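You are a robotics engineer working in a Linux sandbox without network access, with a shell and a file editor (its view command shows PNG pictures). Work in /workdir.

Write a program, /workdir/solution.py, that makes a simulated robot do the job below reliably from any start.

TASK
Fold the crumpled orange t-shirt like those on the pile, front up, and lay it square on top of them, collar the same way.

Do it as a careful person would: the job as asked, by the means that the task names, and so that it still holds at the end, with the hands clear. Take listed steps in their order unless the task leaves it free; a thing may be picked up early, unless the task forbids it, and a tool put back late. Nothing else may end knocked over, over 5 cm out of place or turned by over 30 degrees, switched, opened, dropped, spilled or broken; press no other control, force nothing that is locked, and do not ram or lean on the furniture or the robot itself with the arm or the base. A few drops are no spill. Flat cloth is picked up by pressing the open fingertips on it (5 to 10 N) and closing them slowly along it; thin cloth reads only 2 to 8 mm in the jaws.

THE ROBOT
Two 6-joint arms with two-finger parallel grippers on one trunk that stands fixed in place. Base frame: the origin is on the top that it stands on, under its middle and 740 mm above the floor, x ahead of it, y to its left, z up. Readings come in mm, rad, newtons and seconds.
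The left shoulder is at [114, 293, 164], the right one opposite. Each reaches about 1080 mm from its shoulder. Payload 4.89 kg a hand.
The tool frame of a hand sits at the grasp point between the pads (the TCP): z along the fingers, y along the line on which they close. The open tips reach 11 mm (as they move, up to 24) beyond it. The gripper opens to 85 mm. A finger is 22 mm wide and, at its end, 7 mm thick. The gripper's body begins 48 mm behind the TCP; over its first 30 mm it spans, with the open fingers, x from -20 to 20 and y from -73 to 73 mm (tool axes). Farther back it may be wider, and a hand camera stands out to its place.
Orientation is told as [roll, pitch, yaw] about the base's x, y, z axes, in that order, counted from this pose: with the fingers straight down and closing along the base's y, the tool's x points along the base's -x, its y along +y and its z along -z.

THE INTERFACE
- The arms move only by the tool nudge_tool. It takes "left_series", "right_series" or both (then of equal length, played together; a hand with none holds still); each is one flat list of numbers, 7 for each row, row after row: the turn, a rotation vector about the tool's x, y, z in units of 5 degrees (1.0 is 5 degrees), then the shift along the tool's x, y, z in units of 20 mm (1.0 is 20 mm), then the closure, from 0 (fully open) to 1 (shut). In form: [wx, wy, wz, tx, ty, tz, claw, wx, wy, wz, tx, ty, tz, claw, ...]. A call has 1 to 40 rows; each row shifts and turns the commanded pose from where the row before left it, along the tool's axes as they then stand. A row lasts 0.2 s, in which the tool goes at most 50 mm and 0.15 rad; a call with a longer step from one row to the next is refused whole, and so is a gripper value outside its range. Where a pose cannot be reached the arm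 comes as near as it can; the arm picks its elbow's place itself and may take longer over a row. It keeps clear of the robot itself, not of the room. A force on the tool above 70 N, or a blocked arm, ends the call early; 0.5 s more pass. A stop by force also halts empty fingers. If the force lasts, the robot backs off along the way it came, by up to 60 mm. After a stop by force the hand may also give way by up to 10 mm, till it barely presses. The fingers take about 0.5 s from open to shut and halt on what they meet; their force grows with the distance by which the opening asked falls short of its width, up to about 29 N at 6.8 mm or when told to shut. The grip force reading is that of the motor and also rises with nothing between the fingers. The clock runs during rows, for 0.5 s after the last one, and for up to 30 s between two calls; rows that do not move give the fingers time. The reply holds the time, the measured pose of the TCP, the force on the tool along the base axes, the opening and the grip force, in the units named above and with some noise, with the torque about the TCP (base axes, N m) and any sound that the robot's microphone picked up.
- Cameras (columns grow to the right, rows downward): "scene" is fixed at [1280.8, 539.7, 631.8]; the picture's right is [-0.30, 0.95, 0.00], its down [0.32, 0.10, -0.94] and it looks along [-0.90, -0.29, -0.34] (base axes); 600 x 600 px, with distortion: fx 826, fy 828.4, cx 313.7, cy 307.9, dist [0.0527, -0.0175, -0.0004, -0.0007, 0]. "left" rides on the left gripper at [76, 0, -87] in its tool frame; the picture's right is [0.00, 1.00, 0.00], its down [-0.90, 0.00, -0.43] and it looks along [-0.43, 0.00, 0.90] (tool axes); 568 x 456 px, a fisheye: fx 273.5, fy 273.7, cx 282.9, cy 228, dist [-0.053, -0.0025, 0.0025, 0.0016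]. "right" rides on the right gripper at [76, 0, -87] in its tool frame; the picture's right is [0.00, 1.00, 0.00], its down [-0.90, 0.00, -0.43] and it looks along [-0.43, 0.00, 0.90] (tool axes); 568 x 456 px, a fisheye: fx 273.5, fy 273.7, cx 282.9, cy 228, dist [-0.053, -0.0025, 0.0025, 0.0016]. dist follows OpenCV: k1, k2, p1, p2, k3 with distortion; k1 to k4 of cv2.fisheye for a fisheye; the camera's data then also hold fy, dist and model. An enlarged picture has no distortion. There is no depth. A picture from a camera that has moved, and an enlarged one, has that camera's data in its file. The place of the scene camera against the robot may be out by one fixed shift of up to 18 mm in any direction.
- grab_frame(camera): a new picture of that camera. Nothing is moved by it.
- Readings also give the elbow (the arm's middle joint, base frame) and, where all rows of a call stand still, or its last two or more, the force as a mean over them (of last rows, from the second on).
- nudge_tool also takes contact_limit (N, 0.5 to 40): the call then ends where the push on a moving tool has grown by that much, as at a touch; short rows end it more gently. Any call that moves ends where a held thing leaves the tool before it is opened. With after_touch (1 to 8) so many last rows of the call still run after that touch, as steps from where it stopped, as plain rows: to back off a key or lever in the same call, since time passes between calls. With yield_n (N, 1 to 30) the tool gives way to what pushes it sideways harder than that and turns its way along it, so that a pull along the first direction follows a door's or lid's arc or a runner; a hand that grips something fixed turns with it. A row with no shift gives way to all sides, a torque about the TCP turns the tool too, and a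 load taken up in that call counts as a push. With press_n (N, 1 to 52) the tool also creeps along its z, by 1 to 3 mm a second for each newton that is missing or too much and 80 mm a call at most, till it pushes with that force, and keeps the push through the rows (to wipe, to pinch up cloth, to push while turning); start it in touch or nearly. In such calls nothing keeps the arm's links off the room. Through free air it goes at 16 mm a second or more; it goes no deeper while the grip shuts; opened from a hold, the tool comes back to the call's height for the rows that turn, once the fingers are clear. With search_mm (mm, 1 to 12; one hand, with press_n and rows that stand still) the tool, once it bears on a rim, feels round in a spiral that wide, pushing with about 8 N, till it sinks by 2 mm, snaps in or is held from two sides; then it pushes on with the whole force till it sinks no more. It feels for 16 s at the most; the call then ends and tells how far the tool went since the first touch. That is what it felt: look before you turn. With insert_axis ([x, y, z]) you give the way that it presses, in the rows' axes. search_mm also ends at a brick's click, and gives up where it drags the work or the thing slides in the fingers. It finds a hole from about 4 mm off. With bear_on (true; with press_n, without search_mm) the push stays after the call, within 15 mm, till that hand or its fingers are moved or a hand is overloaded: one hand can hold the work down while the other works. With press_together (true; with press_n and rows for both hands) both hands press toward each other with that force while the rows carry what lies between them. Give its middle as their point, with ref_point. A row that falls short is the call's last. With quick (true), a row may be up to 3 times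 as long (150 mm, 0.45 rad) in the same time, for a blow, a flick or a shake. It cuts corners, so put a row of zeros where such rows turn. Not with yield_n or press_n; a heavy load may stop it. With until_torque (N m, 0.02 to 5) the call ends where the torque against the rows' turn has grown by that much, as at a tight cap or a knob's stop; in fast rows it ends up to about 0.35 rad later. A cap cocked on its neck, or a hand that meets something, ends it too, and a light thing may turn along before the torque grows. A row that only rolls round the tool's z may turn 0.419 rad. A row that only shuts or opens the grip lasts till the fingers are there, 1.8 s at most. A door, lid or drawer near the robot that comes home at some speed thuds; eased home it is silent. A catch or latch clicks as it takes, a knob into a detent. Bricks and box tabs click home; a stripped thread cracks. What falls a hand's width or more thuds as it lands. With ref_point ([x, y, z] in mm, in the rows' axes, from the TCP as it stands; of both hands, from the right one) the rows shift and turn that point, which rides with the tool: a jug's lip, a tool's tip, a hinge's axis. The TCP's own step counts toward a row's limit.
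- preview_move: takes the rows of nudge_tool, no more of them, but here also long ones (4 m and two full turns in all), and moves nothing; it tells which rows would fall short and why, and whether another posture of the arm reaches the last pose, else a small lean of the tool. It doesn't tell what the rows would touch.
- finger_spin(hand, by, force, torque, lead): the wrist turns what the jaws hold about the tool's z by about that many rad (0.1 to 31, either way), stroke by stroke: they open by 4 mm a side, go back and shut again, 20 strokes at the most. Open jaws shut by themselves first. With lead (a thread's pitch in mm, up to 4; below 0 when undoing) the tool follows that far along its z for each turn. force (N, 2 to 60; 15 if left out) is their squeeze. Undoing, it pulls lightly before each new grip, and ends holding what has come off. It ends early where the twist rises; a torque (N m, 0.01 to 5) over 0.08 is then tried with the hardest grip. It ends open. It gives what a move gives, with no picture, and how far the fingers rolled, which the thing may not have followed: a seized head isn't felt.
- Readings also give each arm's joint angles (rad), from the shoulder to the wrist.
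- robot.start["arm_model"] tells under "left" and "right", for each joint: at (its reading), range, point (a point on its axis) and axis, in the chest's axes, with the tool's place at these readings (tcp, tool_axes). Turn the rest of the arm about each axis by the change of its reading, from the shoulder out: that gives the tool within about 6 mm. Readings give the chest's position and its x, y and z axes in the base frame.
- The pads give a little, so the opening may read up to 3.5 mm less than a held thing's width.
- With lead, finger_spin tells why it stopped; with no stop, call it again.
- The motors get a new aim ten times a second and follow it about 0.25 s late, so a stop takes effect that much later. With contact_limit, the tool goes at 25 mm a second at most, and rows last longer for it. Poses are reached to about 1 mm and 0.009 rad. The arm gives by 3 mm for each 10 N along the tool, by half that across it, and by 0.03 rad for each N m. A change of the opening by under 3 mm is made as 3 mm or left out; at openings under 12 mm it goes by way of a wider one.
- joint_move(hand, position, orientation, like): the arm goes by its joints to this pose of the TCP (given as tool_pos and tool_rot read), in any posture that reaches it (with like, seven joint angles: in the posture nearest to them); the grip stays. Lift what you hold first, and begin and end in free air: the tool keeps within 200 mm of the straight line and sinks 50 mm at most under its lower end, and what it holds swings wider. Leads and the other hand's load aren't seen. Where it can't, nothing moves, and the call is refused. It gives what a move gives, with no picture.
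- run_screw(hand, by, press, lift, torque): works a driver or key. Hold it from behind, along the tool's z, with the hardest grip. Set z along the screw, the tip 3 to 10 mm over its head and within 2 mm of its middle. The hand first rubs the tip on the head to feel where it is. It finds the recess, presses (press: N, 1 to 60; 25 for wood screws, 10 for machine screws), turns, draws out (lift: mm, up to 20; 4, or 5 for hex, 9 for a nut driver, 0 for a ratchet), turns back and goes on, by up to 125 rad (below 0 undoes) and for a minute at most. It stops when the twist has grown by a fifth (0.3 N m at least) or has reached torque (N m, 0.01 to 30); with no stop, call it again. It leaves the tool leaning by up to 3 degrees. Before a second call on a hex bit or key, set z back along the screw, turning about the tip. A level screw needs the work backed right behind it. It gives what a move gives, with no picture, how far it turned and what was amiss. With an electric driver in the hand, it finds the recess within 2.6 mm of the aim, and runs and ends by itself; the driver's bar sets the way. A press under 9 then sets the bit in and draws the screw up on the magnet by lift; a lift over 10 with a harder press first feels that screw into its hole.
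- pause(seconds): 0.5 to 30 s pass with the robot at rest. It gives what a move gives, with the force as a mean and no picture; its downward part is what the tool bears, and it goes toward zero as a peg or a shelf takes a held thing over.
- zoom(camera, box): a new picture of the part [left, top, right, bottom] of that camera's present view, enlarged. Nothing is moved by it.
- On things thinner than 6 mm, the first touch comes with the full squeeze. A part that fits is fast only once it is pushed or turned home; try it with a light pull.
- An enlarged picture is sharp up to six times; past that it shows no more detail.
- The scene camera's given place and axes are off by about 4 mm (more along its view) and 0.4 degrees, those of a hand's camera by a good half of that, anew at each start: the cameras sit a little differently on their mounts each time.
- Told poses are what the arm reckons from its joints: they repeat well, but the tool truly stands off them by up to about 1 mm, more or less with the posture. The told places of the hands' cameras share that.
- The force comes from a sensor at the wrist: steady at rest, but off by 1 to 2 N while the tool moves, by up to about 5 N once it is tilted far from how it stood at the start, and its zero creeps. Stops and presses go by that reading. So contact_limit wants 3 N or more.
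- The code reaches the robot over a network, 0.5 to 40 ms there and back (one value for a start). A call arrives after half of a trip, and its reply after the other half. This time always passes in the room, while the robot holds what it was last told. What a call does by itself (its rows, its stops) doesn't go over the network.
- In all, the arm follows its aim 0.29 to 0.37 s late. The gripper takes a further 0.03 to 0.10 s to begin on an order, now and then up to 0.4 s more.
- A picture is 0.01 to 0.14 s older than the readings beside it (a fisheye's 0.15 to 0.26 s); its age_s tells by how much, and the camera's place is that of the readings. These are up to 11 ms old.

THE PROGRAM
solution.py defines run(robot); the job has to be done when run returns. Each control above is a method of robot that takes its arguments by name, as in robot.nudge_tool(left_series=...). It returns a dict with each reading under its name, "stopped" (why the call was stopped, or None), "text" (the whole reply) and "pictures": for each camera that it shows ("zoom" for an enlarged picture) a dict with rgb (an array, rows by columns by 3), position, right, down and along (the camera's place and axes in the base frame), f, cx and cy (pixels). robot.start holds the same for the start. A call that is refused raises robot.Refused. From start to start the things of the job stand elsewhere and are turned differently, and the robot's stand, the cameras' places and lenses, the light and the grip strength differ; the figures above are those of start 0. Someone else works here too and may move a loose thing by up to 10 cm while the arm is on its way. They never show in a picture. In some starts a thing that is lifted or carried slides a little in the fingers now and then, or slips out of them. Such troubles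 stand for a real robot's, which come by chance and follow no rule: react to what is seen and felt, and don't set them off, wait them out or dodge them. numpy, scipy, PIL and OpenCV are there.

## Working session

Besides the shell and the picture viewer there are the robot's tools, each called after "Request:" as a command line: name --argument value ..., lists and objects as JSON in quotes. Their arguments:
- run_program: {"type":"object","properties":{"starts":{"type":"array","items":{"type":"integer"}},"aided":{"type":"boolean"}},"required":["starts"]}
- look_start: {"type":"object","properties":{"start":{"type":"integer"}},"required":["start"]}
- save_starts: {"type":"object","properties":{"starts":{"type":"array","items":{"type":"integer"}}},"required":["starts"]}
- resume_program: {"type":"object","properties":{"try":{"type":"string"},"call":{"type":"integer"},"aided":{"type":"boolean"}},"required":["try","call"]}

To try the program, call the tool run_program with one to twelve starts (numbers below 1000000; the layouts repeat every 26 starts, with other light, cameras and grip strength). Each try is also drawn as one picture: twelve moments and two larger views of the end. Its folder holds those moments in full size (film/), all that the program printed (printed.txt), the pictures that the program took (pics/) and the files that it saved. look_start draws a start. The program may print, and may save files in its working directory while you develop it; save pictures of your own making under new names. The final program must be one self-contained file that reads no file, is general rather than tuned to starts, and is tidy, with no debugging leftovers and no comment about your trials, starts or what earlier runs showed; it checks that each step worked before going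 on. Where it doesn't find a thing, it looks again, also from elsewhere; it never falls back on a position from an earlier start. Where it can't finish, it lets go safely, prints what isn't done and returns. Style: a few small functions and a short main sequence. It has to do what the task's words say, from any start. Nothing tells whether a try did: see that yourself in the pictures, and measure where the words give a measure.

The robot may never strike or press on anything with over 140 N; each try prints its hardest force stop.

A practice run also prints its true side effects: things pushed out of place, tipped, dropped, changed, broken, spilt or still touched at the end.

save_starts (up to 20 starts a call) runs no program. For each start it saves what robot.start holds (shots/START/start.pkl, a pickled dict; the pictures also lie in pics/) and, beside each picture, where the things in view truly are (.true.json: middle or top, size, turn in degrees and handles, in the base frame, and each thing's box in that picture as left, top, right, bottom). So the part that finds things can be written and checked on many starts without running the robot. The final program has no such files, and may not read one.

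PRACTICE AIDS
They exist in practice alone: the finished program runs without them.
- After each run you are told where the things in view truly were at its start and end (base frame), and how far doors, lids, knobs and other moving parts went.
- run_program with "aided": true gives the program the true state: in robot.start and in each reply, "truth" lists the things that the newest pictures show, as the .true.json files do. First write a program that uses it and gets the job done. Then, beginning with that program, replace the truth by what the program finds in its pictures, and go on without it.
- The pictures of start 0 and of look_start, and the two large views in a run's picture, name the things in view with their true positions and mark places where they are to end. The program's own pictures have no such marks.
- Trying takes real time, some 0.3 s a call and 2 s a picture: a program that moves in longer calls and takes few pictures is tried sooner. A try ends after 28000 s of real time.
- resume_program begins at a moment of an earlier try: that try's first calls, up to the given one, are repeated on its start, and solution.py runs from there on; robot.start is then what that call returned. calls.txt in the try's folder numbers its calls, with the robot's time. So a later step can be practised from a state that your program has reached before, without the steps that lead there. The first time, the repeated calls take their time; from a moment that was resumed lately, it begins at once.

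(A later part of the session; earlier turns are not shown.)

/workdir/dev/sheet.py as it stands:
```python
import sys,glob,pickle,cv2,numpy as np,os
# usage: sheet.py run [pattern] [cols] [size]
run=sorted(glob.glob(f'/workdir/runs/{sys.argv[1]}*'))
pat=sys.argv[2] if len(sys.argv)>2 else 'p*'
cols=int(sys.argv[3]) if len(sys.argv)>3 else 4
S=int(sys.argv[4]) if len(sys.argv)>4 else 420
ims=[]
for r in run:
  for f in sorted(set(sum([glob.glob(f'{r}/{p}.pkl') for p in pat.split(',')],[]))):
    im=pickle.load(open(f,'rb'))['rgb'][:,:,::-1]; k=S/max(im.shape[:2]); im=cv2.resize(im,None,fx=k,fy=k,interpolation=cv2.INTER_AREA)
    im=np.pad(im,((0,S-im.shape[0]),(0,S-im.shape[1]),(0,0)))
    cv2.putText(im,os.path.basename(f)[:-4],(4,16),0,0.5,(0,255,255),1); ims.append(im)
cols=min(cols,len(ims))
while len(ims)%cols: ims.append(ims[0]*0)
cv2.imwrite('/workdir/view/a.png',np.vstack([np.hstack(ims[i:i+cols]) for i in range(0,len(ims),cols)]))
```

View /workdir/view/a.png

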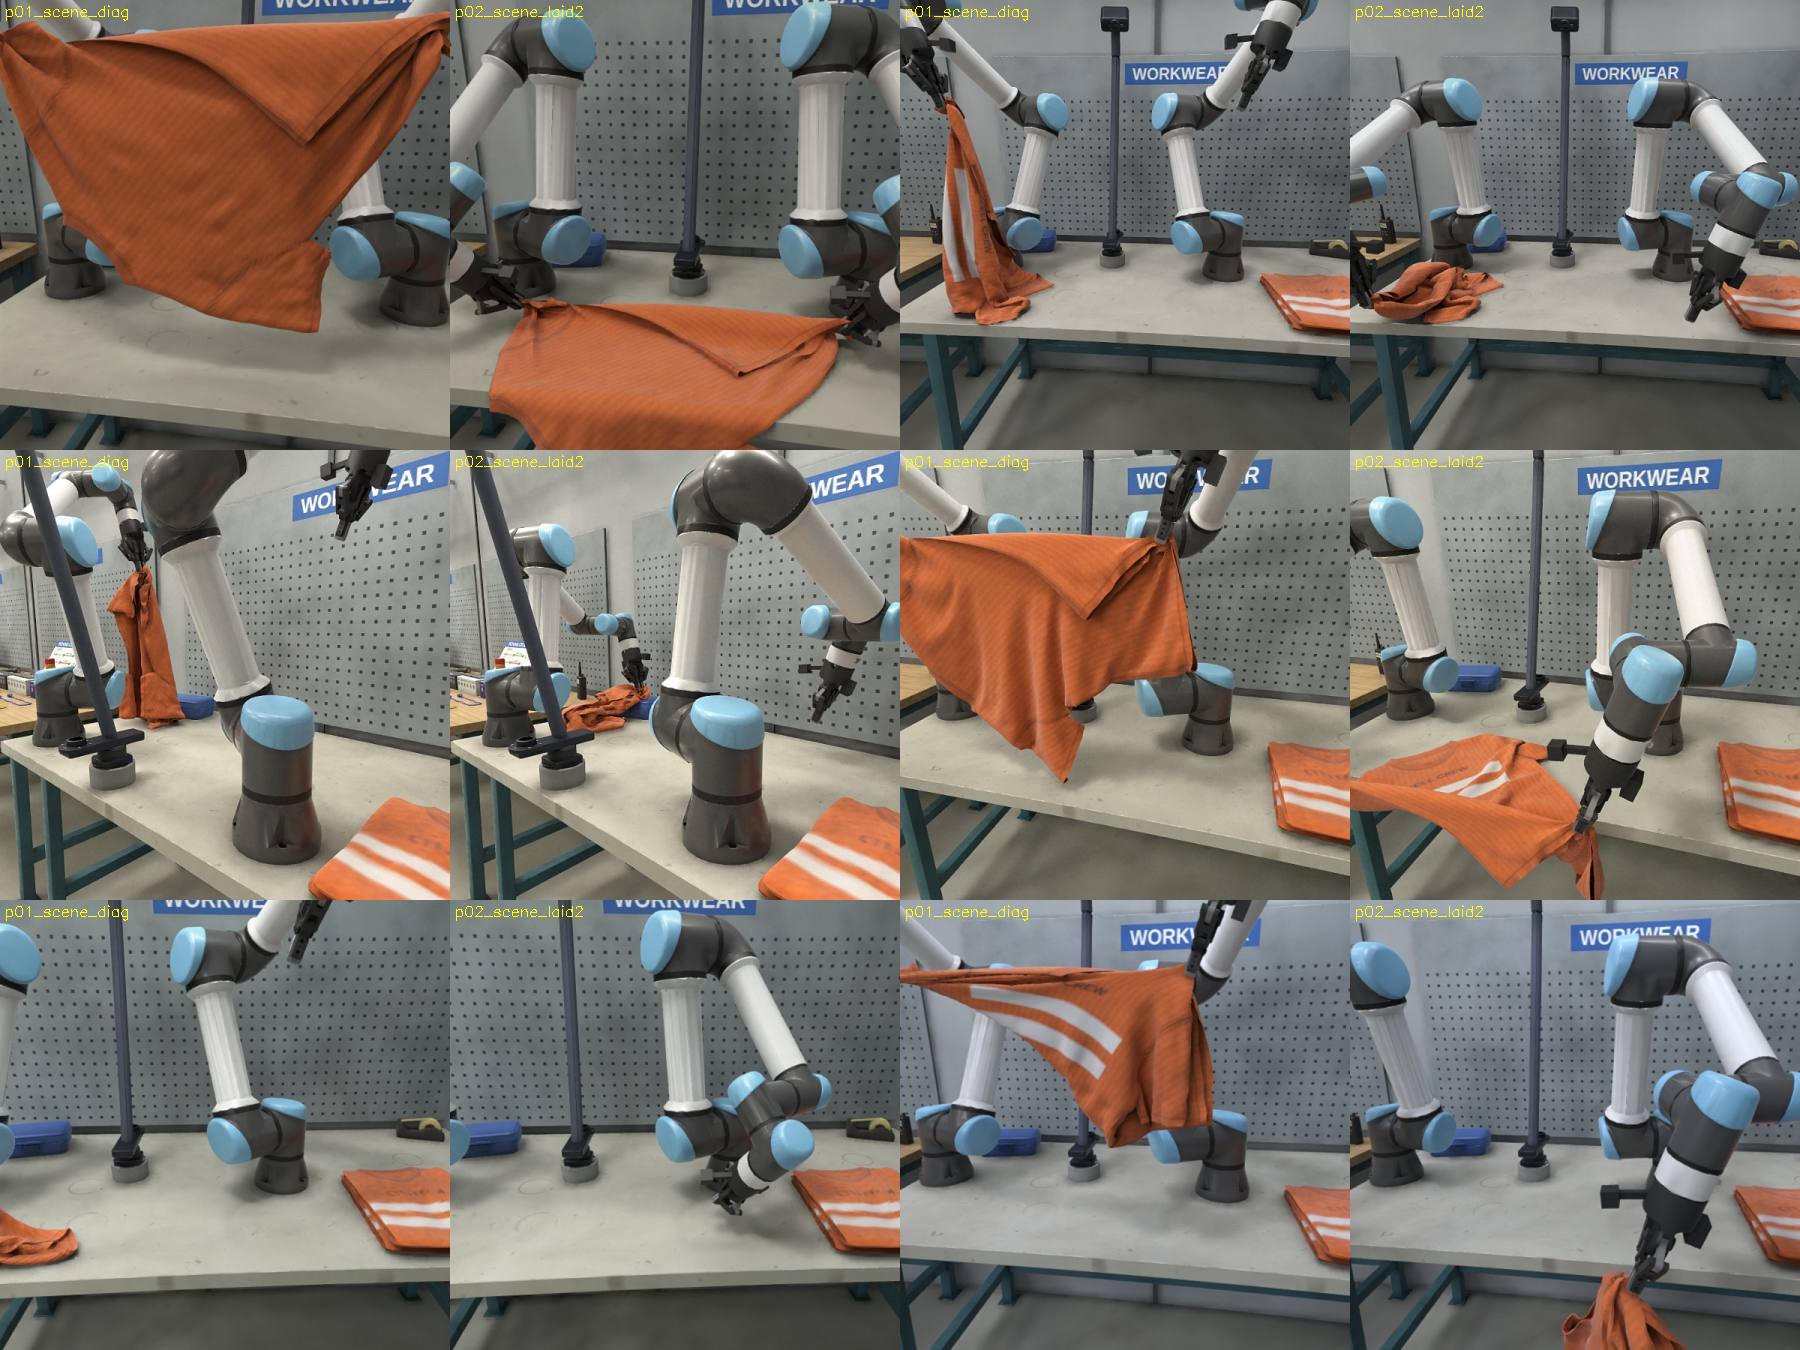

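```bash
cd /workdir && cp dev/lib.py dev/lib0.py
cat > dev/core.py <<'E'
import cv2
import numpy as np
from scipy import ndimage as ndi
from scipy.spatial.transform import Rotation as Rot

HANDS = ("left", "right")
SIDE = {"left": 1, "right": -1}
OTHER = {"left": "right", "right": "left"}
EX, EY, EZ = np.eye(3)
FINGERS_DOWN = np.diag([-1.0, 1, -1])

# The right arm; the left one is its mirror image.
SHOULDER = np.array([60.0, -420, 164])
UPPER_ARM, FOREARM, WRIST_OFFSET, WRIST, TOOL = 425, 392, 134, 100, 242
JOINT_RANGE = np.array([[-2.96, 2.96], [-1.65, 1.95], [0.15, 2.86], [-1.15, 4.76], [0.25, 2.89], [-3.05, 3.05]])
WORKSPACE_X = (-255, 660)
CAMERA_MOUNT = np.array([76.0, 0, -87])


class Setback(Exception):
    """A step did not work out."""


# ---------------------------------------------------------------- geometry

def vec(*values):
    return np.array(values, float)


def norm(v):
    return np.linalg.norm(v, axis=-1)


def unit(v):
    v = np.asarray(v, float)
    return v / (norm(v)[..., None] + 1e-12)


def at(point, z):
    return vec(point[0], point[1], z)


def turn(axis, degrees):
    return Rot.from_rotvec(unit(axis) * np.radians(degrees)).as_matrix()


def tool_axes(fingers, camera_side):
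    z = unit(fingers)
    x = unit(camera_side - z * np.dot(camera_side, z))
    return np.column_stack([x, np.cross(z, x), z])


# ---------------------------------------------------------------- arm model

def mirror(hand):
    return vec(1, -SIDE[hand], 1)


def joints_for(hand, p, R):
    """Joint angles for tool poses (elbow up); NaN where out of reach."""
    m = mirror(hand)
    p, R = np.reshape(p, (-1, 3)) * m, np.reshape(R, (-1, 3, 3)) * np.outer(m, m)
    z = R[:, :, 2]
    w = p - TOOL * z - SHOULDER
    with np.errstate(invalid="ignore"):
        q1 = np.arctan2(w[:, 1], w[:, 0]) - np.arcsin(WRIST_OFFSET / norm(w[:, :2]))
        out = np.column_stack([np.cos(q1), np.sin(q1), 0 * q1])
        across = np.cross(EZ, out)
        a = unit(np.cross(z, across))
        x, y = ((w - WRIST * a) * out).sum(1), w[:, 2] - WRIST * a[:, 2]
        q3 = np.arccos((x * x + y * y - UPPER_ARM ** 2 - FOREARM ** 2) / (2 * UPPER_ARM * FOREARM))
    q2 = np.arctan2(x, y) - np.arctan2(FOREARM * np.sin(q3), UPPER_ARM + FOREARM * np.cos(q3))
    q4 = (q2 + q3 + np.arctan2(a[:, 2], (a * out).sum(1)) + 1.335) % (2 * np.pi) - 1.335
    q5 = np.arccos(np.clip((z * across).sum(1), -1, 1))
    q6 = np.arctan2((a * R[:, :, 1]).sum(1), -(a * R[:, :, 0]).sum(1))
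    return np.column_stack([q1, q2, q3, q4, q5, q6])


def skeleton(hand, q):
    """The arm's corner points from the shoulder to the TCP, and the tool's axes."""
    q1, q2, q3, q4, q5, q6 = np.reshape(q, (-1, 6)).T[:, :, None]
    out = np.cos(q1) * EX + np.sin(q1) * EY
    across = np.cross(EZ, out)

    def ray(angle):
        return np.sin(angle) * out + np.cos(angle) * EZ

    a = ray(q2 + q3 - q4 + np.pi / 2)
    z = np.cos(q5) * across + np.sin(q5) * np.cross(across, a)
    x = np.sin(q6) * np.cross(z, -a) - np.cos(q6) * a
    links = [SHOULDER + 0 * a, 138 * across, UPPER_ARM * ray(q2), -131 * across, FOREARM * ray(q2 + q3),
             127 * across, WRIST * a, TOOL * z]
    m = mirror(hand)
    return np.cumsum(np.stack(links, 1), 1) * m, np.stack([x, np.cross(z, x), z], -1) * np.outer(m, m)


def rod(a, b, radius, count):
    centres = np.linspace(a, b, count, axis=-2)
    return np.concatenate([centres, np.full(centres.shape[:-1] + (1,), radius)], -1)


MAST = np.vstack([rod(vec(0, 0, 110), vec(-190, 0, 860), 18, 22), rod(vec(-80, 0, 100), vec(65, 0, 100), 30, 5),
                  [[-195, 0, 900, 60], [0, 0, 30, 50]]])


def arm_balls(hand, q):
    """Balls (x, y, z, radius) that cover the upper arm, the forearm, the wrist and the gripper."""
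    P, R = skeleton(hand, q)

    def link(i, radius, count):
        return rod(P[:, i], P[:, i + 1], radius, count)

    def on_tool(a, b, radius, count):
        return rod(P[:, 7] + R @ vec(*a), P[:, 7] + R @ vec(*b), radius, count)

    gripper = [on_tool((0, 0, -200), (0, 0, -100), 42, 4), on_tool((0, -48, -62), (0, 48, -62), 24, 4),
               on_tool((86, 0, -105), (86, 0, -105), 32, 1), on_tool((0, 0, -25), (0, 0, 5), 18, 2)]
    return (np.hstack([link(0, 66, 4), link(1, 48, 9), link(2, 66, 3)]), link(3, 42, 9),
            np.hstack([link(4, 48, 4), link(5, 48, 3)]), np.hstack(gripper))


def gap(a, b):
    a, b = a[..., :, None, :], b[..., None, :, :]
    return (norm(a[..., :3] - b[..., :3]) - a[..., 3] - b[..., 3]).min((-1, -2))


def margins(hand, q):
    q = np.reshape(q, (-1, 6))
    upper, fore, wrist, gripper = parts = arm_balls(hand, q)
    whole, end = np.hstack(parts), np.hstack([wrist, gripper])
    foot = rod(at(SHOULDER, 10) * mirror(hand), SHOULDER * mirror(hand), 72, 4)
    return dict(joint=300 * np.minimum(q - JOINT_RANGE[:, 0], JOINT_RANGE[:, 1] - q).min(1),
                back=(whole[..., 0] - whole[..., 3]).min(1) - WORKSPACE_X[0],
                front=WORKSPACE_X[1] - (whole[..., 0] + whole[..., 3]).max(1),
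                table=(whole[:, :-2, 2] - whole[:, :-2, 3]).min(1),
                mast=gap(whole, MAST), foot=gap(end, foot), upper=gap(end, upper), fore=gap(gripper, fore))


def clearance(hand, q):
    """How far (mm) each posture keeps from the joints' ends, the bench, the workspace's bounds and the robot."""
    return np.nan_to_num(np.min(list(margins(hand, q).values()), 0), nan=-999)


def clearance_between(q_left, q_right):
    return gap(np.hstack(arm_balls("left", q_left)), np.hstack(arm_balls("right", q_right)))


# ---------------------------------------------------------------- pictures

class View:
    """A picture together with its camera."""

    def __init__(self, data):
        self.rgb = data["rgb"]
        self.position = np.array(data["position"], float)
        self.axes = np.array([data["right"], data["down"], data["along"]], float)
        self.focal = vec(data["f"], data.get("fy", data["f"]))
        self.centre = vec(data["cx"], data["cy"])
        self.fisheye = data["dist"] if data.get("model") == "fisheye" else None
        self.data = data

    def project(self, points):
        local = (points - self.position) @ self.axes.T
        if self.fisheye is None:
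            return local[..., :2] / np.maximum(local[..., 2:], 1e-3) * self.focal + self.centre
        angle = np.arctan2(norm(local[..., :2]), local[..., 2])
        radius = angle * np.polyval([*self.fisheye[::-1], 1], angle ** 2)
        return unit(local[..., :2]) * radius[..., None] * self.focal + self.centre

    def sample(self, image, points):
        pixels = self.project(points).astype(np.float32)
        return cv2.remap(image, pixels[..., 0], pixels[..., 1], cv2.INTER_LINEAR)
E
cat > dev/lib.py <<'E'
from core import *
import core, time, pickle, os
from lib0 import Cam, load
np.set_printoptions(suppress=True,precision=2,linewidth=160)
R0=FINGERS_DOWN
def ori(r=0,p=0,y=0): return Rot.from_euler('xyz',[r,p,y],degrees=True).as_matrix()@R0
def tilt(R,toward,deg): return turn(np.cross(-EZ,at(toward,0)),deg)@R
def tip_reach(w): return 24-57.15*(1-np.sqrt(1-((w/2-5)/57.15)**2))
def claw_for(w): return 1-w/85
def start_no():
    import re; return int(re.findall(r'start(\d+)',os.getcwd())[0])
def outward(h,p):
    d=at(p,0)*mirror(h)-at(SHOULDER,0); a=np.arctan2(d[1],d[0])-np.arcsin(min(1,134/norm(d)))
    return vec(np.cos(a),np.sin(a),0)*mirror(h)
def lean(h,p,t,spin=0):
    u=outward(h,p); return tilt(turn(EZ,spin*SIDE[h])@tool_axes(-EZ,-u),u,t)
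def worst(h,p,R):
    m=margins(h,joints_for(h,p,R)); m={k:np.nan_to_num(v,nan=-999).min() for k,v in m.items()}; k=min(m,key=m.get); return k,round(m[k])
def log(*a):
    with open('log.txt','a') as f: print(*a,file=f)
class Rig:
    def __init__(s,robot):
        s.r=robot; s.st=robot.start; s.n=0
        if 'left_tool_pos' not in s.st: s.st=robot.pause(seconds=0.5)
        s.claw={h:(1. if s.st[h+'_width']<25 and s.st[h+'_grasp_force']>5 else float(np.clip(1-s.st[h+'_width']/85,0,1))) for h in HANDS}
        s.t0=time.time()
    def pos(s,h): return np.array(s.st[h+'_tool_pos'],float)
    def rot(s,h): return Rot.from_euler('xyz',s.st[h+'_tool_rot']).as_matrix()@R0
    def q(s,h): return joints_for(h,s.pos(h),s.rot(h))[0]
    def force(s,h): return np.array(s.st[h+'_contact_force'],float)
    def width(s,h): return s.st[h+'_width']
    def truth(s,d=None):
        for t in (d or s.st).get('truth',[]):
            if t['name']=='orange t-shirt': return t
    def own(s): return np.array(s.truth()['own_corners']+[s.truth()['neck']])
    def log(s,tag,hands=HANDS):
        extra=[l for l in s.st['text'].split('\n') if not l.startswith(('time','left_','right_','chest','left joints allow','right joints allow','stop','hardest'))]
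        log(f"{tag} t={s.st['time']} r={time.time()-s.t0:.0f}",*[f"{h[0].upper()}{s.pos(h).round().astype(int)} F{s.force(h)} w{s.width(h)}" for h in hands],(s.st['stopped'] or '')[:90],*extra)
    def play(s,paths,guard=0,**kw):
        n=len(next(iter(paths.values()))); Q={h:s.q(h) for h in HANDS}
        for h,path in paths.items():
            P,R=np.array([x[0] for x in path]),np.array([x[1] for x in path]); Q[h]=joints_for(h,P,R); c=clearance(h,Q[h])
            if c.min()<guard: i=c.argmin(); raise Setback(f'guard {h} {worst(h,P[i],R[i])} row {i}/{n} {P[i]}')
        if clearance_between(Q['left'],Q['right']).min()<0: log('  WARN cross',clearance_between(Q['left'],Q['right']).min())
        for i in range(0,n,40):
            a={}; big=False
            for h,path in paths.items():
                p0,Ra=s.pos(h),s.rot(h); rows=[]
                for p,R,c in path[i:i+40]:
                    w=Rot.from_matrix(Ra.T@R).as_rotvec(); big|=bool(norm(w)>.148 or norm(p-p0)>49.5)
                    rows+=[*np.degrees(w)/5,*(Ra.T@(p-p0)/20),c]; p0,Ra=p,R; s.claw[h]=c
                a[h+'_series']=[float(x) for x in rows]
            if big: a['quick']=True
            s.st=s.r.nudge_tool(**a,**kw); s.log(f'mv{min(40,n-i)}',list(paths))
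            if s.st['stopped']: break
    def move(s,*legs,step=48,spin=.25,hold=0,**kw):
        """legs: dicts hand -> (p,R,claw), None keeps; 'free': hands that go by their joints"""
        hands=[h for h in HANDS if any(h in l for l in legs)]
        cur={h:(s.pos(h),s.rot(h),s.claw[h]) for h in hands}; paths={h:[] for h in hands}
        for leg in legs:
            goal={}; n=leg.get('rows',1); f={}
            for h in hands:
                g=(list(leg.get(h,()))+[None]*3)[:3]; g=[c if x is None else x for x,c in zip(g,cur[h])]; g[0]=np.array(g[0],float); goal[h]=g
                def way(t,h=h,a=cur[h],b=g):
                    if h in leg.get('free',()):
                        qa,qb=joints_for(h,*a[:2]),joints_for(h,*b[:2])
                        if np.isnan(qb).any(): raise Setback(f'unreachable {h} {b[0]}')
                        P,R=skeleton(h,qa+(qb-qa)*t[:,None]); return P[:,-1],R
                    return a[0]+(b[0]-a[0])*t[:,None],a[1]@Rot.from_rotvec(Rot.from_matrix(a[1].T@b[1]).as_rotvec()*t[:,None]).as_matrix()
                f[h]=way; P,R=way(np.linspace(0,1,11)); R=Rot.from_matrix(R)
                n=max(n,10*norm(np.diff(P,axis=0)).max()/leg.get('step',step),10*(R[:-1].inv()*R[1:]).magnitude().max()/spin)
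            n=int(np.ceil(n-1e-6)); t=np.arange(1,n+1)/n
            if leg.get('ease'): n+=2; v=np.minimum(np.minimum(np.arange(1,n+1),np.arange(n,0,-1)),3); t=np.cumsum(v)/v.sum()
            for h in hands: paths[h]+=list(zip(*f[h](t),cur[h][2]+(goal[h][2]-cur[h][2])*t))
            cur=goal
        for h in hands: paths[h]+=[paths[h][-1]]*hold
        s.play(paths,**kw)
    def go(s,h,p=None,R=None,c=None,rows=1,**kw): s.move({h:(p,R,c),'rows':rows},**kw)
    def fly(s,h,p=None,R=None,c=None,**kw): s.move({h:(p,R,c),'free':[h]},step=100,spin=.35,**kw)
    def pause(s,t): s.st=s.r.pause(seconds=t); s.log('pause')
    def pic(s,c,tag='',box=None):
        r=s.r.grab_frame(camera=c) if box is None else s.r.zoom(camera=c,box=[int(b) for b in box])
        d=dict(r['pictures'][c if box is None else 'zoom']); d['truth']=s.truth(r); d['tcp']={h:(s.pos(h),s.rot(h)) for h in HANDS}; d['w']={h:s.width(h) for h in HANDS}
        pickle.dump(d,open(f'p{s.n:02d}_{c}_{tag}.pkl','wb')); s.n+=1
        return Cam(d)
    def tr(s):
        t=s.truth()
        if t: log('   truth',s.own().astype(int).tolist(),'open',t['lies_open'],'top',t['top_z'])
        return t
    def grip(s,hands,c,rows=3,rise=0.6,hold=0):
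        s.move({**{h:(s.pos(h)+[0,0,rise],None,c) for h in hands},'rows':rows},hold=hold)
def best(h,p,options,want=30):
    """first of the orientations that has room, else the roomiest"""
    O=np.array(options); P=np.reshape(p,(-1,3))
    c=np.min([clearance(h,joints_for(h,np.tile(x,(len(O),1)),O)) for x in P],0)
    return O[np.argmax(np.minimum(c,want))]
def pinch_axes(h,p,side,both=False):
    o=[]
    for t in (0,10,-10,20,-20,30,-30,40,-40):
        for sd in ([1,-1] if both else [1]): o.append(tilt(tool_axes(-EZ,sd*at(side,0)),side,t))
    return best(h,[at(p,30),at(p,120)],o)
def pinch(g,spots,w=45,z=0,n=5,fly=True):
    """spots: hand -> (xy,R): fingertips go to xy"""
    def tcp(p,R,w,dz): return at(p,z+dz+11*abs(R[2,0]))-R[:,2]*tip_reach(w)
    c=claw_for(w)
    g.move({**{h:(tcp(p,R,w,90),R,c) for h,(p,R) in spots.items()},'free':list(spots) if fly else [],'step':90},{h:(tcp(p,R,w,15),) for h,(p,R) in spots.items()},{h:(tcp(p,R,w,2),) for h,(p,R) in spots.items()},spin=.35)
    dz={h:2+np.clip((g.force(h)[2]-7)*.3,-2,8) for h in spots}
    g.move(*[{h:(tcp(p,R,x,dz[h]+.3*(i%2)),None,claw_for(x)) for h,(p,R) in spots.items()} for i,x in enumerate(np.linspace(w,0,n+1))])
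def stretch(g,most=60,limit=4,back=3):
    d=unit(g.pos('left')-g.pos('right'))
    g.move({h:(g.pos(h)+d*SIDE[h]*most/2,) for h in HANDS},step=4,contact_limit=limit)
    T=(g.force('right')-g.force('left'))@d/2; span=norm(g.pos('left')-g.pos('right')); log('  span',span,'T',T)
    return span-max(0,T-2)*.8
E
cat > dev/fake.py <<'E'
"""kinematic stand-in for checking that a program's moves pass the guards"""
import sys; sys.path.insert(0,'/workdir/dev'); sys.path.insert(0,'/workdir')
from lib import *
import json
class Fake:
    Refused=ValueError
    def __init__(s,k,script=None):
        s.start=pickle.load(open(f'/workdir/shots/{k}/start.pkl','rb')); s.start['truth']=json.load(open(f'/workdir/shots/{k}/pics/000_scene.true.json'))['things']
        s.st=dict(s.start); s.st['text']=''; s.script=script
    def nudge_tool(s,**a):
        st=s.st=dict(s.st)
        for h in HANDS:
            if h+'_series' in a:
                p=np.array(st[h+'_tool_pos']); R=Rot.from_euler('xyz',st[h+'_tool_rot']).as_matrix()@R0
                rows=np.reshape(a[h+'_series'],(-1,7))
                for r in rows:
                    assert norm(r[3:6])*20<=150 and norm(np.radians(r[:3]*5))<=.45 and 0<=r[6]<=1
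                    p=p+R@r[3:6]*20; R=R@Rot.from_rotvec(np.radians(r[:3]*5)).as_matrix()
                st[h+'_tool_pos']=p; st[h+'_tool_rot']=Rot.from_matrix(R@R0).as_euler('xyz'); st[h+'_width']=max(4,85*(1-r[6]))
        st['time']=round(st['time']+len(rows)*.2+.6,1)
        if s.script: s.script(st)
        return st
    def pause(s,seconds): s.st['time']+=seconds; return s.st
    def grab_frame(s,camera): return {'pictures':s.start['pictures']}
    def zoom(s,camera,box): return {'pictures':{'zoom':s.start['pictures'][camera]}}
def hang(st):
    for h in HANDS:
        p=np.array(st[h+'_tool_pos'])
        if p[2]>900: st['truth']=[dict(name='orange t-shirt',own_corners=[list(p+d) for d in ([40,20,-470],[-30,-90,-700],[30,60,-650],[0,0,0])],neck=list(p),centre=list(p),lies_open=0,top_z=0)]
if __name__=='__main__':
    import solution
    for k in sys.argv[1:]:
        d=f'/tmp/f_start{k}'; os.system(f'rm -rf {d}; mkdir -p {d}'); os.chdir(d); r=Fake(k,hang)
        try: solution.run(r); print(k,'ok',r.st['time'])
        except Setback as e: print(k,e,r.st['time'])
E
cat > solution.py <<'E'
import sys; sys.path.insert(0,'/workdir/dev')
from lib import *
PLAN={1008:2,26:0,18:1,10:2,22:0,14:1,6:2,27:0,1015:1,1010:2,1003:0,17:1}
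def run(robot):
    g=Rig(robot); t=g.tr(); c=np.array(t['centre']); s=g.own()[3]; k=start_no(); target=PLAN[k]
    d=unit(at(s-c,0)); R=pinch_axes('right',s,d)
    look=vec(330,330,330)
    g.move({'left':([400,450,400],ori(0,0,0)),'right':(at(s,200),R),'free':HANDS},step=100)
    pinch(g,{'right':(s,R)},w=70)
    p1=vec(260,-30,500); p2=vec(260,-60,1020)
    g.move({'right':(g.pos('right')+[0,0,150],)},{'right':(p2,lean('right',p2,95,-150)),'left':(look,tool_axes([-.1,-1,-.6],-EZ)),'free':HANDS,'ease':1},step=90)
    for i in range(4): g.tr(); g.pause(.5)
    g.pic('left','hang'); g.pic('scene','hang')
    g.pause(.5); g.tr()
    s=g.own()[target]; up=unit(g.pos('right')-s)
    if target==0: up=unit(up+unit(at(np.array(g.truth()['centre'])-s,0)))
    p=s+up*22; R=lean('left',p,100); u=outward('left',p)
    g.move({'left':(p-u*130-EZ*50,R),'free':HANDS},step=90,spin=.35); g.tr()
    g.pic('left','pre')
    g.move({'left':(p-u*30-EZ*40,)},{'left':(p,)},step=35); g.tr()
    g.pic('left','at')
    g.grip(['left'],1); g.tr()
    D=norm(g.pos('left')-g.pos('right'))-50
    def both(x,z,D,tl=0): return {h:([x,SIDE[h]*D/2,z],tilt(tilt(ori(0,0,-90*SIDE[h]),[0,-SIDE[h]],15),[-1,0],tl)) for h in HANDS}
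    g.move({**both(330,620,D-60,10),'free':HANDS},both(330,620,D,10),step=80,spin=.3)
    D=stretch(g,140); g.tr(); g.pic('scene','two')
    g.move(both(170,600,D,35),both(170,400,D,50),both(400,40,D,10)); g.tr()
    g.grip(HANDS,0.5)
    g.move({h:(g.pos(h)+[0,SIDE[h]*40,100],None,0) for h in HANDS},{'left':([380,190,430],ori(0,15,0)),'right':([380,-190,430],ori(0,15,0)),'free':HANDS,'step':90},hold=1); g.tr()
    g.pic('left','laid'); g.pic('right','laid'); g.pic('scene','laid')
E
cd dev && python3 -c "
from lib import *
import lib0
p=vec(300,100,400);R=ori(10,20,30)
for h in HANDS:
    q=joints_for(h,p,R); P,R2=skeleton(h,q); print(q,lib0.ik(h,p,R),P[0,-1],abs(R2-R).max())
" && python3 fake.py 1008 26 18 10 22 14 6 27 1015 1010 1003 17
```

```text
[[ 0.46 -0.1   1.49  1.05  1.38  0.92]] [ 0.46 -0.1   1.49  1.05  1.38  0.92] [300. 100. 400.] 1.1102230246251565e-16
[[0.79 0.3  1.05 1.06 1.31 0.26]] [0.79 0.3  1.05 1.06 1.31 0.26] [300. 100. 400.] 1.1102230246251565e-16
1008 guard right ('front', -1) row 0/10 [ 612.91 -180.96  294.8 ] 0.0
26 ok 33.1
18 guard left ('joint', -14) row 12/13 [166.24 -34.44 291.8 ] 11.7
10 guard left ('upper', -15) row 11/12 [197.56  90.4  341.88] 11.9
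22 ok 32.9
14 guard left ('joint', -14) row 12/13 [166.24 -34.44 291.8 ] 11.9
6 guard left ('upper', -15) row 11/12 [197.56  90.4  341.88] 12.1
27 ok 33.1
1015 guard left ('joint', -14) row 12/13 [166.24 -34.44 291.8 ] 12.1
1010 guard left ('upper', -15) row 11/12 [197.56  90.4  341.88] 11.9
1003 ok 33.1
17 guard left ('front', -5) row 0/9 [616.53 374.83 303.19] 0.0
```

```bash
cd /workdir && python3 - <<'E'
import re
s=open('dev/lib.py').read()
s=s.replace("if c.min()<guard:","if c.min()<min(guard,clearance(h,s.q(h))[0]-3):")
s+='''
def air_axes(h,p):
    u=outward(h,p); o=[]
    for t in (100,85,70):
        for a in (0,15,-15,30,-30,45,-45): o.append(turn(EZ,a*SIDE[h])@lean(h,p,t))
    c=[min(worst(h,p,R)[1],worst(h,p-R[:,2]*110-EZ*30,R)[1],25) for R in o]
    return o[np.argmax(c)]
'''
open('dev/lib.py','w').write(s)
s=open('solution.py').read()
s=s.replace("p2=vec(260,-60,1020)","p2=vec(300,-120,1020)").replace("95,-150)","95,150*np.sign(g.q('right')[5]))")
s=s.replace("R=lean('left',p,100); u=outward('left',p)","R=air_axes('left',p); u=R[:,2]").replace("p-u*130-EZ*50","p-u*110-EZ*30").replace("look=vec(330,330,330)","look=vec(330,250,330)")
open('solution.py','w').write(s)
E
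python3 dev/fake.py 1008 26 18 10 22 14 6 27 1015 1010 1003 17
```

```text
1008 ok 33.7
26 ok 32.7
18 guard left ('front', -23) row 7/16 [647.94  18.78 462.63] 17.3
10 ok 33.3
22 ok 32.5
14 guard left ('front', -23) row 7/16 [647.94  18.78 462.63] 17.5
6 ok 33.5
27 ok 32.7
1015 guard left ('front', -23) row 7/16 [647.94  18.78 462.63] 17.7
1010 ok 33.3
1003 ok 32.7
17 guard left ('front', -23) row 7/16 [647.94  18.78 462.63] 17.5
```

```bash
cd /workdir && sed -i 's/^def run(robot):/core.WORKSPACE_X=(-255,900)\ndef run(robot):/' solution.py && python3 dev/fake.py 18 14 1015 17
```

```text
18 ok 33.5
14 ok 33.7
1015 ok 33.9
17 ok 33.7
```

Request:
run_program --starts '[1008,26,18,10,22,14,6,27,1015,1010,1003,17]' --aided true

```text
start 1008: the program ran to its end; ended at 53 s after 25 calls; force stops 0; side effects: none; picture: runs/009_start1008/film.png
truly, at the start (base frame, mm): orange t-shirt middle [269.0, 92.0, 41.0], its own corners (two of the hem, then the upper outer ends) [[306.0, 89.0, 2.0], [368.0, 160.0, 2.0], [243.0, 146.0, 1.0], [380.0, -7.0, 1.0]], the middle of its top edge [259.0, 96.0, 3.0], 14% lying open
truly, at the end (base frame, mm): orange t-shirt middle [330.0, 9.0, 9.0], its own corners (two of the hem, then the upper outer ends) [[181.0, -243.0, 2.0], [170.0, 218.0, 9.0], [392.0, 366.0, 7.0], [409.0, -322.0, 1.0]], the middle of its top edge [474.0, 30.0, -42.0], 52% lying open

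start 26: the program ran to its end; ended at 53 s after 25 calls; force stops 0; side effects: none; picture: runs/009_start26/film.png
truly, at the start (base frame, mm): orange t-shirt middle [235.0, 122.0, 41.0], its own corners (two of the hem, then the upper outer ends) [[269.0, 109.0, 2.0], [349.0, 159.0, 2.0], [225.0, 181.0, 1.0], [313.0, -5.0, 1.0]], the middle of its top edge [226.0, 129.0, 3.0], 14% lying open
truly, at the end (base frame, mm): orange t-shirt middle [365.0, 141.0, -28.0], its own corners (two of the hem, then the upper outer ends) [[413.0, 278.0, 21.0], [212.0, 311.0, 11.0], [313.0, 308.0, 1.0], [422.0, -105.0, -266.0]], the middle of its top edge [420.0, 218.0, -116.0], 25% lying open

start 18: the program ran to its end; ended at 50 s after 25 calls; force stops 0; side effects: none; picture: runs/009_start18/film.png
truly, at the start (base frame, mm): orange t-shirt middle [210.0, 135.0, 41.0], its own corners (two of the hem, then the upper outer ends) [[241.0, 114.0, 2.0], [330.0, 145.0, 2.0], [214.0, 194.0, 1.0], [258.0, -7.0, 1.0]], the middle of its top edge [204.0, 143.0, 3.0], 14% lying open; folded orange t-shirt middle [212.0, 724.0, 29.0], turned 91.0 degrees; folded orange t-shirt middle [194.0, 719.0, 9.0], turned 89.0 degrees
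truly, at the end (base frame, mm): orange t-shirt middle [306.0, -35.0, 5.0], its own corners (two of the hem, then the upper outer ends) [[303.0, 58.0, 2.0], [423.0, 358.0, -64.0], [113.0, 119.0, 1.0], [395.0, -386.0, 4.0]], the middle of its top edge [228.0, -206.0, 2.0], 51% lying open

start 10: the program ran to its end; ended at 53 s after 25 calls; force stops 0; side effects: none; picture: runs/009_start10/film.png
truly, at the start (base frame, mm): orange t-shirt middle [196.0, -7.0, 41.0], its own corners (two of the hem, then the upper outer ends) [[232.0, -17.0, 2.0], [306.0, 43.0, 2.0], [180.0, 50.0, 1.0], [289.0, -124.0, 1.0]], the middle of its top edge [187.0, -2.0, 3.0], 14% lying open
truly, at the end (base frame, mm): orange t-shirt middle [322.0, -6.0, 12.0], its own corners (two of the hem, then the upper outer ends) [[165.0, -229.0, 2.0], [170.0, 209.0, 2.0], [412.0, 339.0, 3.0], [411.0, -350.0, 1.0]], the middle of its top edge [390.0, 21.0, 30.0], 46% lying open

start 22: the program ran to its end; ended at 52 s after 25 calls; force stops 0; side effects: none; picture: runs/009_start22/film.png
truly, at the start (base frame, mm): orange t-shirt middle [234.0, 149.0, 41.0], its own corners (two of the hem, then the upper outer ends) [[265.0, 128.0, 2.0], [354.0, 160.0, 2.0], [238.0, 208.0, 1.0], [283.0, 8.0, 1.0]], the middle of its top edge [227.0, 157.0, 3.0], 14% lying open; folded orange t-shirt middle [212.0, 724.0, 29.0], turned 91.0 degrees; folded orange t-shirt middle [194.0, 719.0, 9.0], turned 89.0 degrees
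truly, at the end (base frame, mm): orange t-shirt middle [376.0, 163.0, -47.0], its own corners (two of the hem, then the upper outer ends) [[448.0, 296.0, 14.0], [209.0, 297.0, 4.0], [314.0, 333.0, 5.0], [414.0, -37.0, -339.0]], the middle of its top edge [433.0, 249.0, -116.0], 21% lying open

start 14: the program ran to its end; ended at 54 s after 25 calls; force stops 0; side effects: none; picture: runs/009_start14/film.png
truly, at the start (base frame, mm): orange t-shirt middle [178.0, 135.0, 41.0], its own corners (two of the hem, then the upper outer ends) [[212.0, 122.0, 2.0], [292.0, 172.0, 2.0], [168.0, 194.0, 1.0], [256.0, 8.0, 1.0]], the middle of its top edge [169.0, 142.0, 3.0], 14% lying open; folded orange t-shirt middle [212.0, 724.0, 29.0], turned 91.0 degrees; folded orange t-shirt middle [194.0, 719.0, 9.0], turned 89.0 degrees
truly, at the end (base frame, mm): orange t-shirt middle [319.0, -66.0, -4.0], its own corners (two of the hem, then the upper outer ends) [[293.0, 26.0, 2.0], [422.0, 237.0, -197.0], [147.0, 133.0, 1.0], [399.0, -394.0, 1.0]], the middle of its top edge [203.0, -204.0, 2.0], 43% lying open

start 6: the program ran to its end; ended at 50 s after 25 calls; force stops 0; side effects: none; picture: runs/009_start6/film.png
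truly, at the start (base frame, mm): orange t-shirt middle [183.0, 59.0, 41.0], its own corners (two of the hem, then the upper outer ends) [[220.0, 59.0, 2.0], [276.0, 134.0, 2.0], [153.0, 111.0, 1.0], [301.0, -32.0, 1.0]], the middle of its top edge [173.0, 62.0, 3.0], 14% lying open; folded orange t-shirt middle [212.0, 724.0, 29.0], turned 91.0 degrees; folded orange t-shirt middle [194.0, 719.0, 9.0], turned 89.0 degrees
truly, at the end (base frame, mm): orange t-shirt middle [317.0, -4.0, 9.0], its own corners (two of the hem, then the upper outer ends) [[205.0, -248.0, 2.0], [101.0, 180.0, 1.0], [433.0, 352.0, -18.0], [404.0, -322.0, 1.0]], the middle of its top edge [373.0, 32.0, 2.0], 50% lying open

start 27: the program ran to its end; ended at 55 s after 25 calls; force stops 0; side effects: none; picture: runs/009_start27/film.png
truly, at the start (base frame, mm): orange t-shirt middle [245.0, 21.0, 41.0], its own corners (two of the hem, then the upper outer ends) [[281.0, 12.0, 2.0], [353.0, 74.0, 2.0], [227.0, 77.0, 1.0], [342.0, -94.0, 1.0]], the middle of its top edge [236.0, 26.0, 3.0], 14% lying open
truly, at the end (base frame, mm): orange t-shirt middle [349.0, 126.0, 15.0], its own corners (two of the hem, then the upper outer ends) [[444.0, 266.0, 22.0], [249.0, 354.0, 2.0], [315.0, 333.0, 1.0], [406.0, -238.0, 1.0]], the middle of its top edge [449.0, 139.0, 2.0], 31% lying open

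start 1015: the program ran to its end; ended at 45 s after 25 calls; force stops 0; side effects: none; picture: runs/009_start1015/film.png
truly, at the start (base frame, mm): orange t-shirt middle [245.0, 21.0, 41.0], its own corners (two of the hem, then the upper outer ends) [[281.0, 12.0, 2.0], [353.0, 74.0, 2.0], [227.0, 77.0, 1.0], [342.0, -94.0, 1.0]], the middle of its top edge [236.0, 26.0, 3.0], 14% lying open
truly, at the end (base frame, mm): orange t-shirt middle [312.0, -53.0, 9.0], its own corners (two of the hem, then the upper outer ends) [[309.0, 36.0, 2.0], [468.0, 332.0, 0.0], [122.0, 118.0, 1.0], [403.0, -385.0, 8.0]], the middle of its top edge [216.0, -213.0, 2.0], 54% lying open

start 1010: the program ran to its end; ended at 50 s after 25 calls; force stops 0; side effects: none; picture: runs/009_start1010/film.png
truly, at the start (base frame, mm): orange t-shirt middle [234.0, 149.0, 41.0], its own corners (two of the hem, then the upper outer ends) [[265.0, 128.0, 2.0], [354.0, 160.0, 2.0], [238.0, 208.0, 1.0], [283.0, 8.0, 1.0]], the middle of its top edge [227.0, 157.0, 3.0], 14% lying open
truly, at the end (base frame, mm): orange t-shirt middle [316.0, -15.0, 13.0], its own corners (two of the hem, then the upper outer ends) [[200.0, -246.0, 2.0], [118.0, 188.0, 1.0], [411.0, 350.0, 9.0], [412.0, -345.0, 1.0]], the middle of its top edge [362.0, 21.0, 25.0], 47% lying open

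start 1003: the program ran to its end; ended at 53 s after 25 calls; force stops 0; side effects: none; picture: runs/009_start1003/film.png
truly, at the start (base frame, mm): orange t-shirt middle [186.0, 147.0, 41.0], its own corners (two of the hem, then the upper outer ends) [[222.0, 137.0, 2.0], [295.0, 197.0, 2.0], [170.0, 204.0, 1.0], [280.0, 30.0, 1.0]], the middle of its top edge [177.0, 152.0, 3.0], 14% lying open; folded orange t-shirt middle [212.0, 724.0, 29.0], turned 91.0 degrees; folded orange t-shirt middle [194.0, 719.0, 9.0], turned 89.0 degrees
truly, at the end (base frame, mm): orange t-shirt middle [370.0, 135.0, -25.0], its own corners (two of the hem, then the upper outer ends) [[409.0, 276.0, 24.0], [263.0, 279.0, 21.0], [294.0, 343.0, 1.0], [430.0, -110.0, -254.0]], the middle of its top edge [422.0, 208.0, -102.0], 24% lying open

start 17: the program ran to its end; ended at 45 s after 25 calls; force stops 0; side effects: none; picture: runs/009_start17/film.png
truly, at the start (base frame, mm): orange t-shirt middle [225.0, 95.0, 41.0], its own corners (two of the hem, then the upper outer ends) [[259.0, 79.0, 2.0], [341.0, 126.0, 2.0], [219.0, 154.0, 1.0], [296.0, -36.0, 1.0]], the middle of its top edge [217.0, 102.0, 3.0], 14% lying open
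truly, at the end (base frame, mm): orange t-shirt middle [306.0, -32.0, 9.0], its own corners (two of the hem, then the upper outer ends) [[295.0, 59.0, 2.0], [416.0, 387.0, 7.0], [111.0, 110.0, 1.0], [407.0, -378.0, 5.0]], the middle of its top edge [224.0, -216.0, 2.0], 54% lying open
```

```bash
cd /workdir && cat runs/009_start1008/log.txt && grep span runs/009*/log.txt && python3 dev/sheet.py 009 'p04*' 4 420
```

```text
   truth [[306, 89, 2], [368, 160, 2], [243, 146, 1], [380, -7, 1], [259, 96, 3]] open 0.14 top 125.0
mv10 t=2.7 r=3 L[399 450 400] F[0.7 0.2 0.4] w85.2 R[380  -7 200] F[ 0.2  0.  -0.3] w85.2 
mv5 t=4.4 r=15 R[380  -6  19] F[0.2 0.  5.3] w70.8 
mv6 t=11.7 r=153 R[380  -7  27] F[-0.3 -2.7  8. ] w7.2 
mv16 t=15.6 r=256 L[330 250 330] F[ 0.  -1.5  2.9] w85.2 R[ 295 -123 1016] F[-1.  -1.1  0. ] w6.0 
   truth [[232, -80, 532], [166, -205, 308], [306, -99, 335], [317, -110, 1020], [251, -43, 654]] open 0.09 top 1039.0
pause t=16.6 r=268 L[330 250 330] F[ 0.  -1.1  2.4] w85.2 R[ 295 -123 1016] F[-0.8 -1.1 -0.2] w6.0 
   truth [[302, -47, 527], [268, -98, 293], [365, -91, 337], [317, -109, 1020], [308, -15, 654]] open 0.08 top 1039.0
pause t=17.6 r=281 L[330 250 330] F[-0.2 -1.3  2.8] w85.2 R[ 295 -123 1016] F[-0.7 -1.4  0.2] w6.0 
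   truth [[323, -66, 525], [241, -124, 291], [399, -110, 341], [317, -110, 1020], [319, -25, 651]] open 0.09 top 1039.0
pause t=18.6 r=294 L[330 250 330] F[-0.4 -1.4  2.7] w85.2 R[ 295 -123 1016] F[-0.8 -1.1  0. ] w6.0 
   truth [[297, -58, 526], [226, -152, 295], [359, -99, 337], [317, -110, 1020], [304, -22, 652]] open 0.09 top 1039.0
pause t=19.6 r=303 L[330 250 330] F[ 0.  -1.5  2.8] w85.2 R[ 295 -123 1016] F[-0.7 -1.2 -0.1] w6.0 
pause t=20.7 r=318 L[330 250 330] F[-0.3 -1.4  2.7] w85.2 R[ 295 -123 1016] F[-1.  -1.2 -0.1] w6.0 
   truth [[309, -62, 525], [232, -133, 293], [372, -113, 338], [317, -110, 1020], [314, -24, 651]] open 0.08 top 1039.0
mv11 t=23.6 r=353 L[295 -34 310] F[ 1.5 -4.2  1.6] w85.2 
   truth [[306, -59, 525], [238, -131, 292], [371, -104, 338], [317, -110, 1020], [311, -22, 652]] open 0.08 top 1039.0
mv5 t=25.3 r=377 L[ 370 -113  360] F[ 0.9 -3.2  1. ] w85.2 
   truth [[308, -59, 526], [239, -131, 292], [365, -103, 339], [317, -110, 1020], [311, -22, 652]] open 0.08 top 1039.0
mv3 t=37.0 r=491 L[ 370 -114  361] F[ 1.4 -3.4  1.2] w3.6 
   truth [[311, -59, 525], [237, -123, 292], [376, -119, 340], [317, -110, 1020], [316, -22, 652]] open 0.08 top 1039.0
mv15 t=40.8 r=593 L[330 305 620] F[ 0.2 -0.8  0.3] w3.2 R[ 330 -303  619] F[-0.1  0.8 -1.1] w4.8 
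mv18 t=44.2 r=658 L[331 352 619] F[-0.1 -2.4 -0.2] w3.2 R[ 330 -350  618] F[-0.1  2.7 -1.3] w4.8 stopped in row 15 (left hand): the force on the tool changed by as much as was asked; the 
  span 702.8005122365805 T 2.5497280047930606
   truth [[308, -236, 167], [328, 220, 160], [329, 372, 608], [326, -346, 591], [298, 33, 598]] open 0.12 top 647.0
mv18 t=48.6 r=769 L[398 351  40] F[-0.5 -2.2  0.6] w3.2 R[ 399 -353   40] F[-0.5  2.  -0.9] w4.4 
   truth [[179, -243, 2], [170, 218, 9], [396, 371, 30], [395, -348, 12], [444, 28, 28]] open 0.45 top 74.0
mv3 t=50.4 r=793 L[399 351  40] F[-0.8 -0.6  0.6] w42.4 R[ 400 -354   40] F[-0.5  0.  -0.6] w42.8 
mv11 t=53.3 r=810 L[379 191 431] F[-1.2  0.2 -0.2] w85.2 R[ 380 -188  429] F[-0.2 -0.5 -1. ] w85.2 
   truth [[181, -243, 2], [170, 218, 9], [392, 366, 7], [409, -322, 1], [474, 30, -42]] open 0.52 top 40.0
runs/009_start10/log.txt:  span 726.0026790584178 T 5.151664859335011
runs/009_start1003/log.txt:  span 518.2081821044512 T 2.949019538989404
runs/009_start1008/log.txt:  span 702.8005122365805 T 2.5497280047930606
runs/009_start1010/log.txt:  span 720.8037319548228 T 4.202154573492713
runs/009_start1015/log.txt:  span 779.804065134313 T 3.7006486191774233
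runs/009_start14/log.txt:  span 788.1065981198228 T 3.151069451477112
runs/009_start17/log.txt:  span 779.4054015722498 T 3.246134966974799
runs/009_start18/log.txt:  span 788.5019847787321 T 3.6013447196382695
runs/009_start22/log.txt:  span 517.4080111478755 T 2.694563062975441
runs/009_start26/log.txt:  span 524.2008107586253 T 3.801549809364543
runs/009_start27/log.txt:  span 517.8165505273079 T 2.7983616927542876
runs/009_start6/log.txt:  span 732.101755222592 T 4.0486888560073595
```

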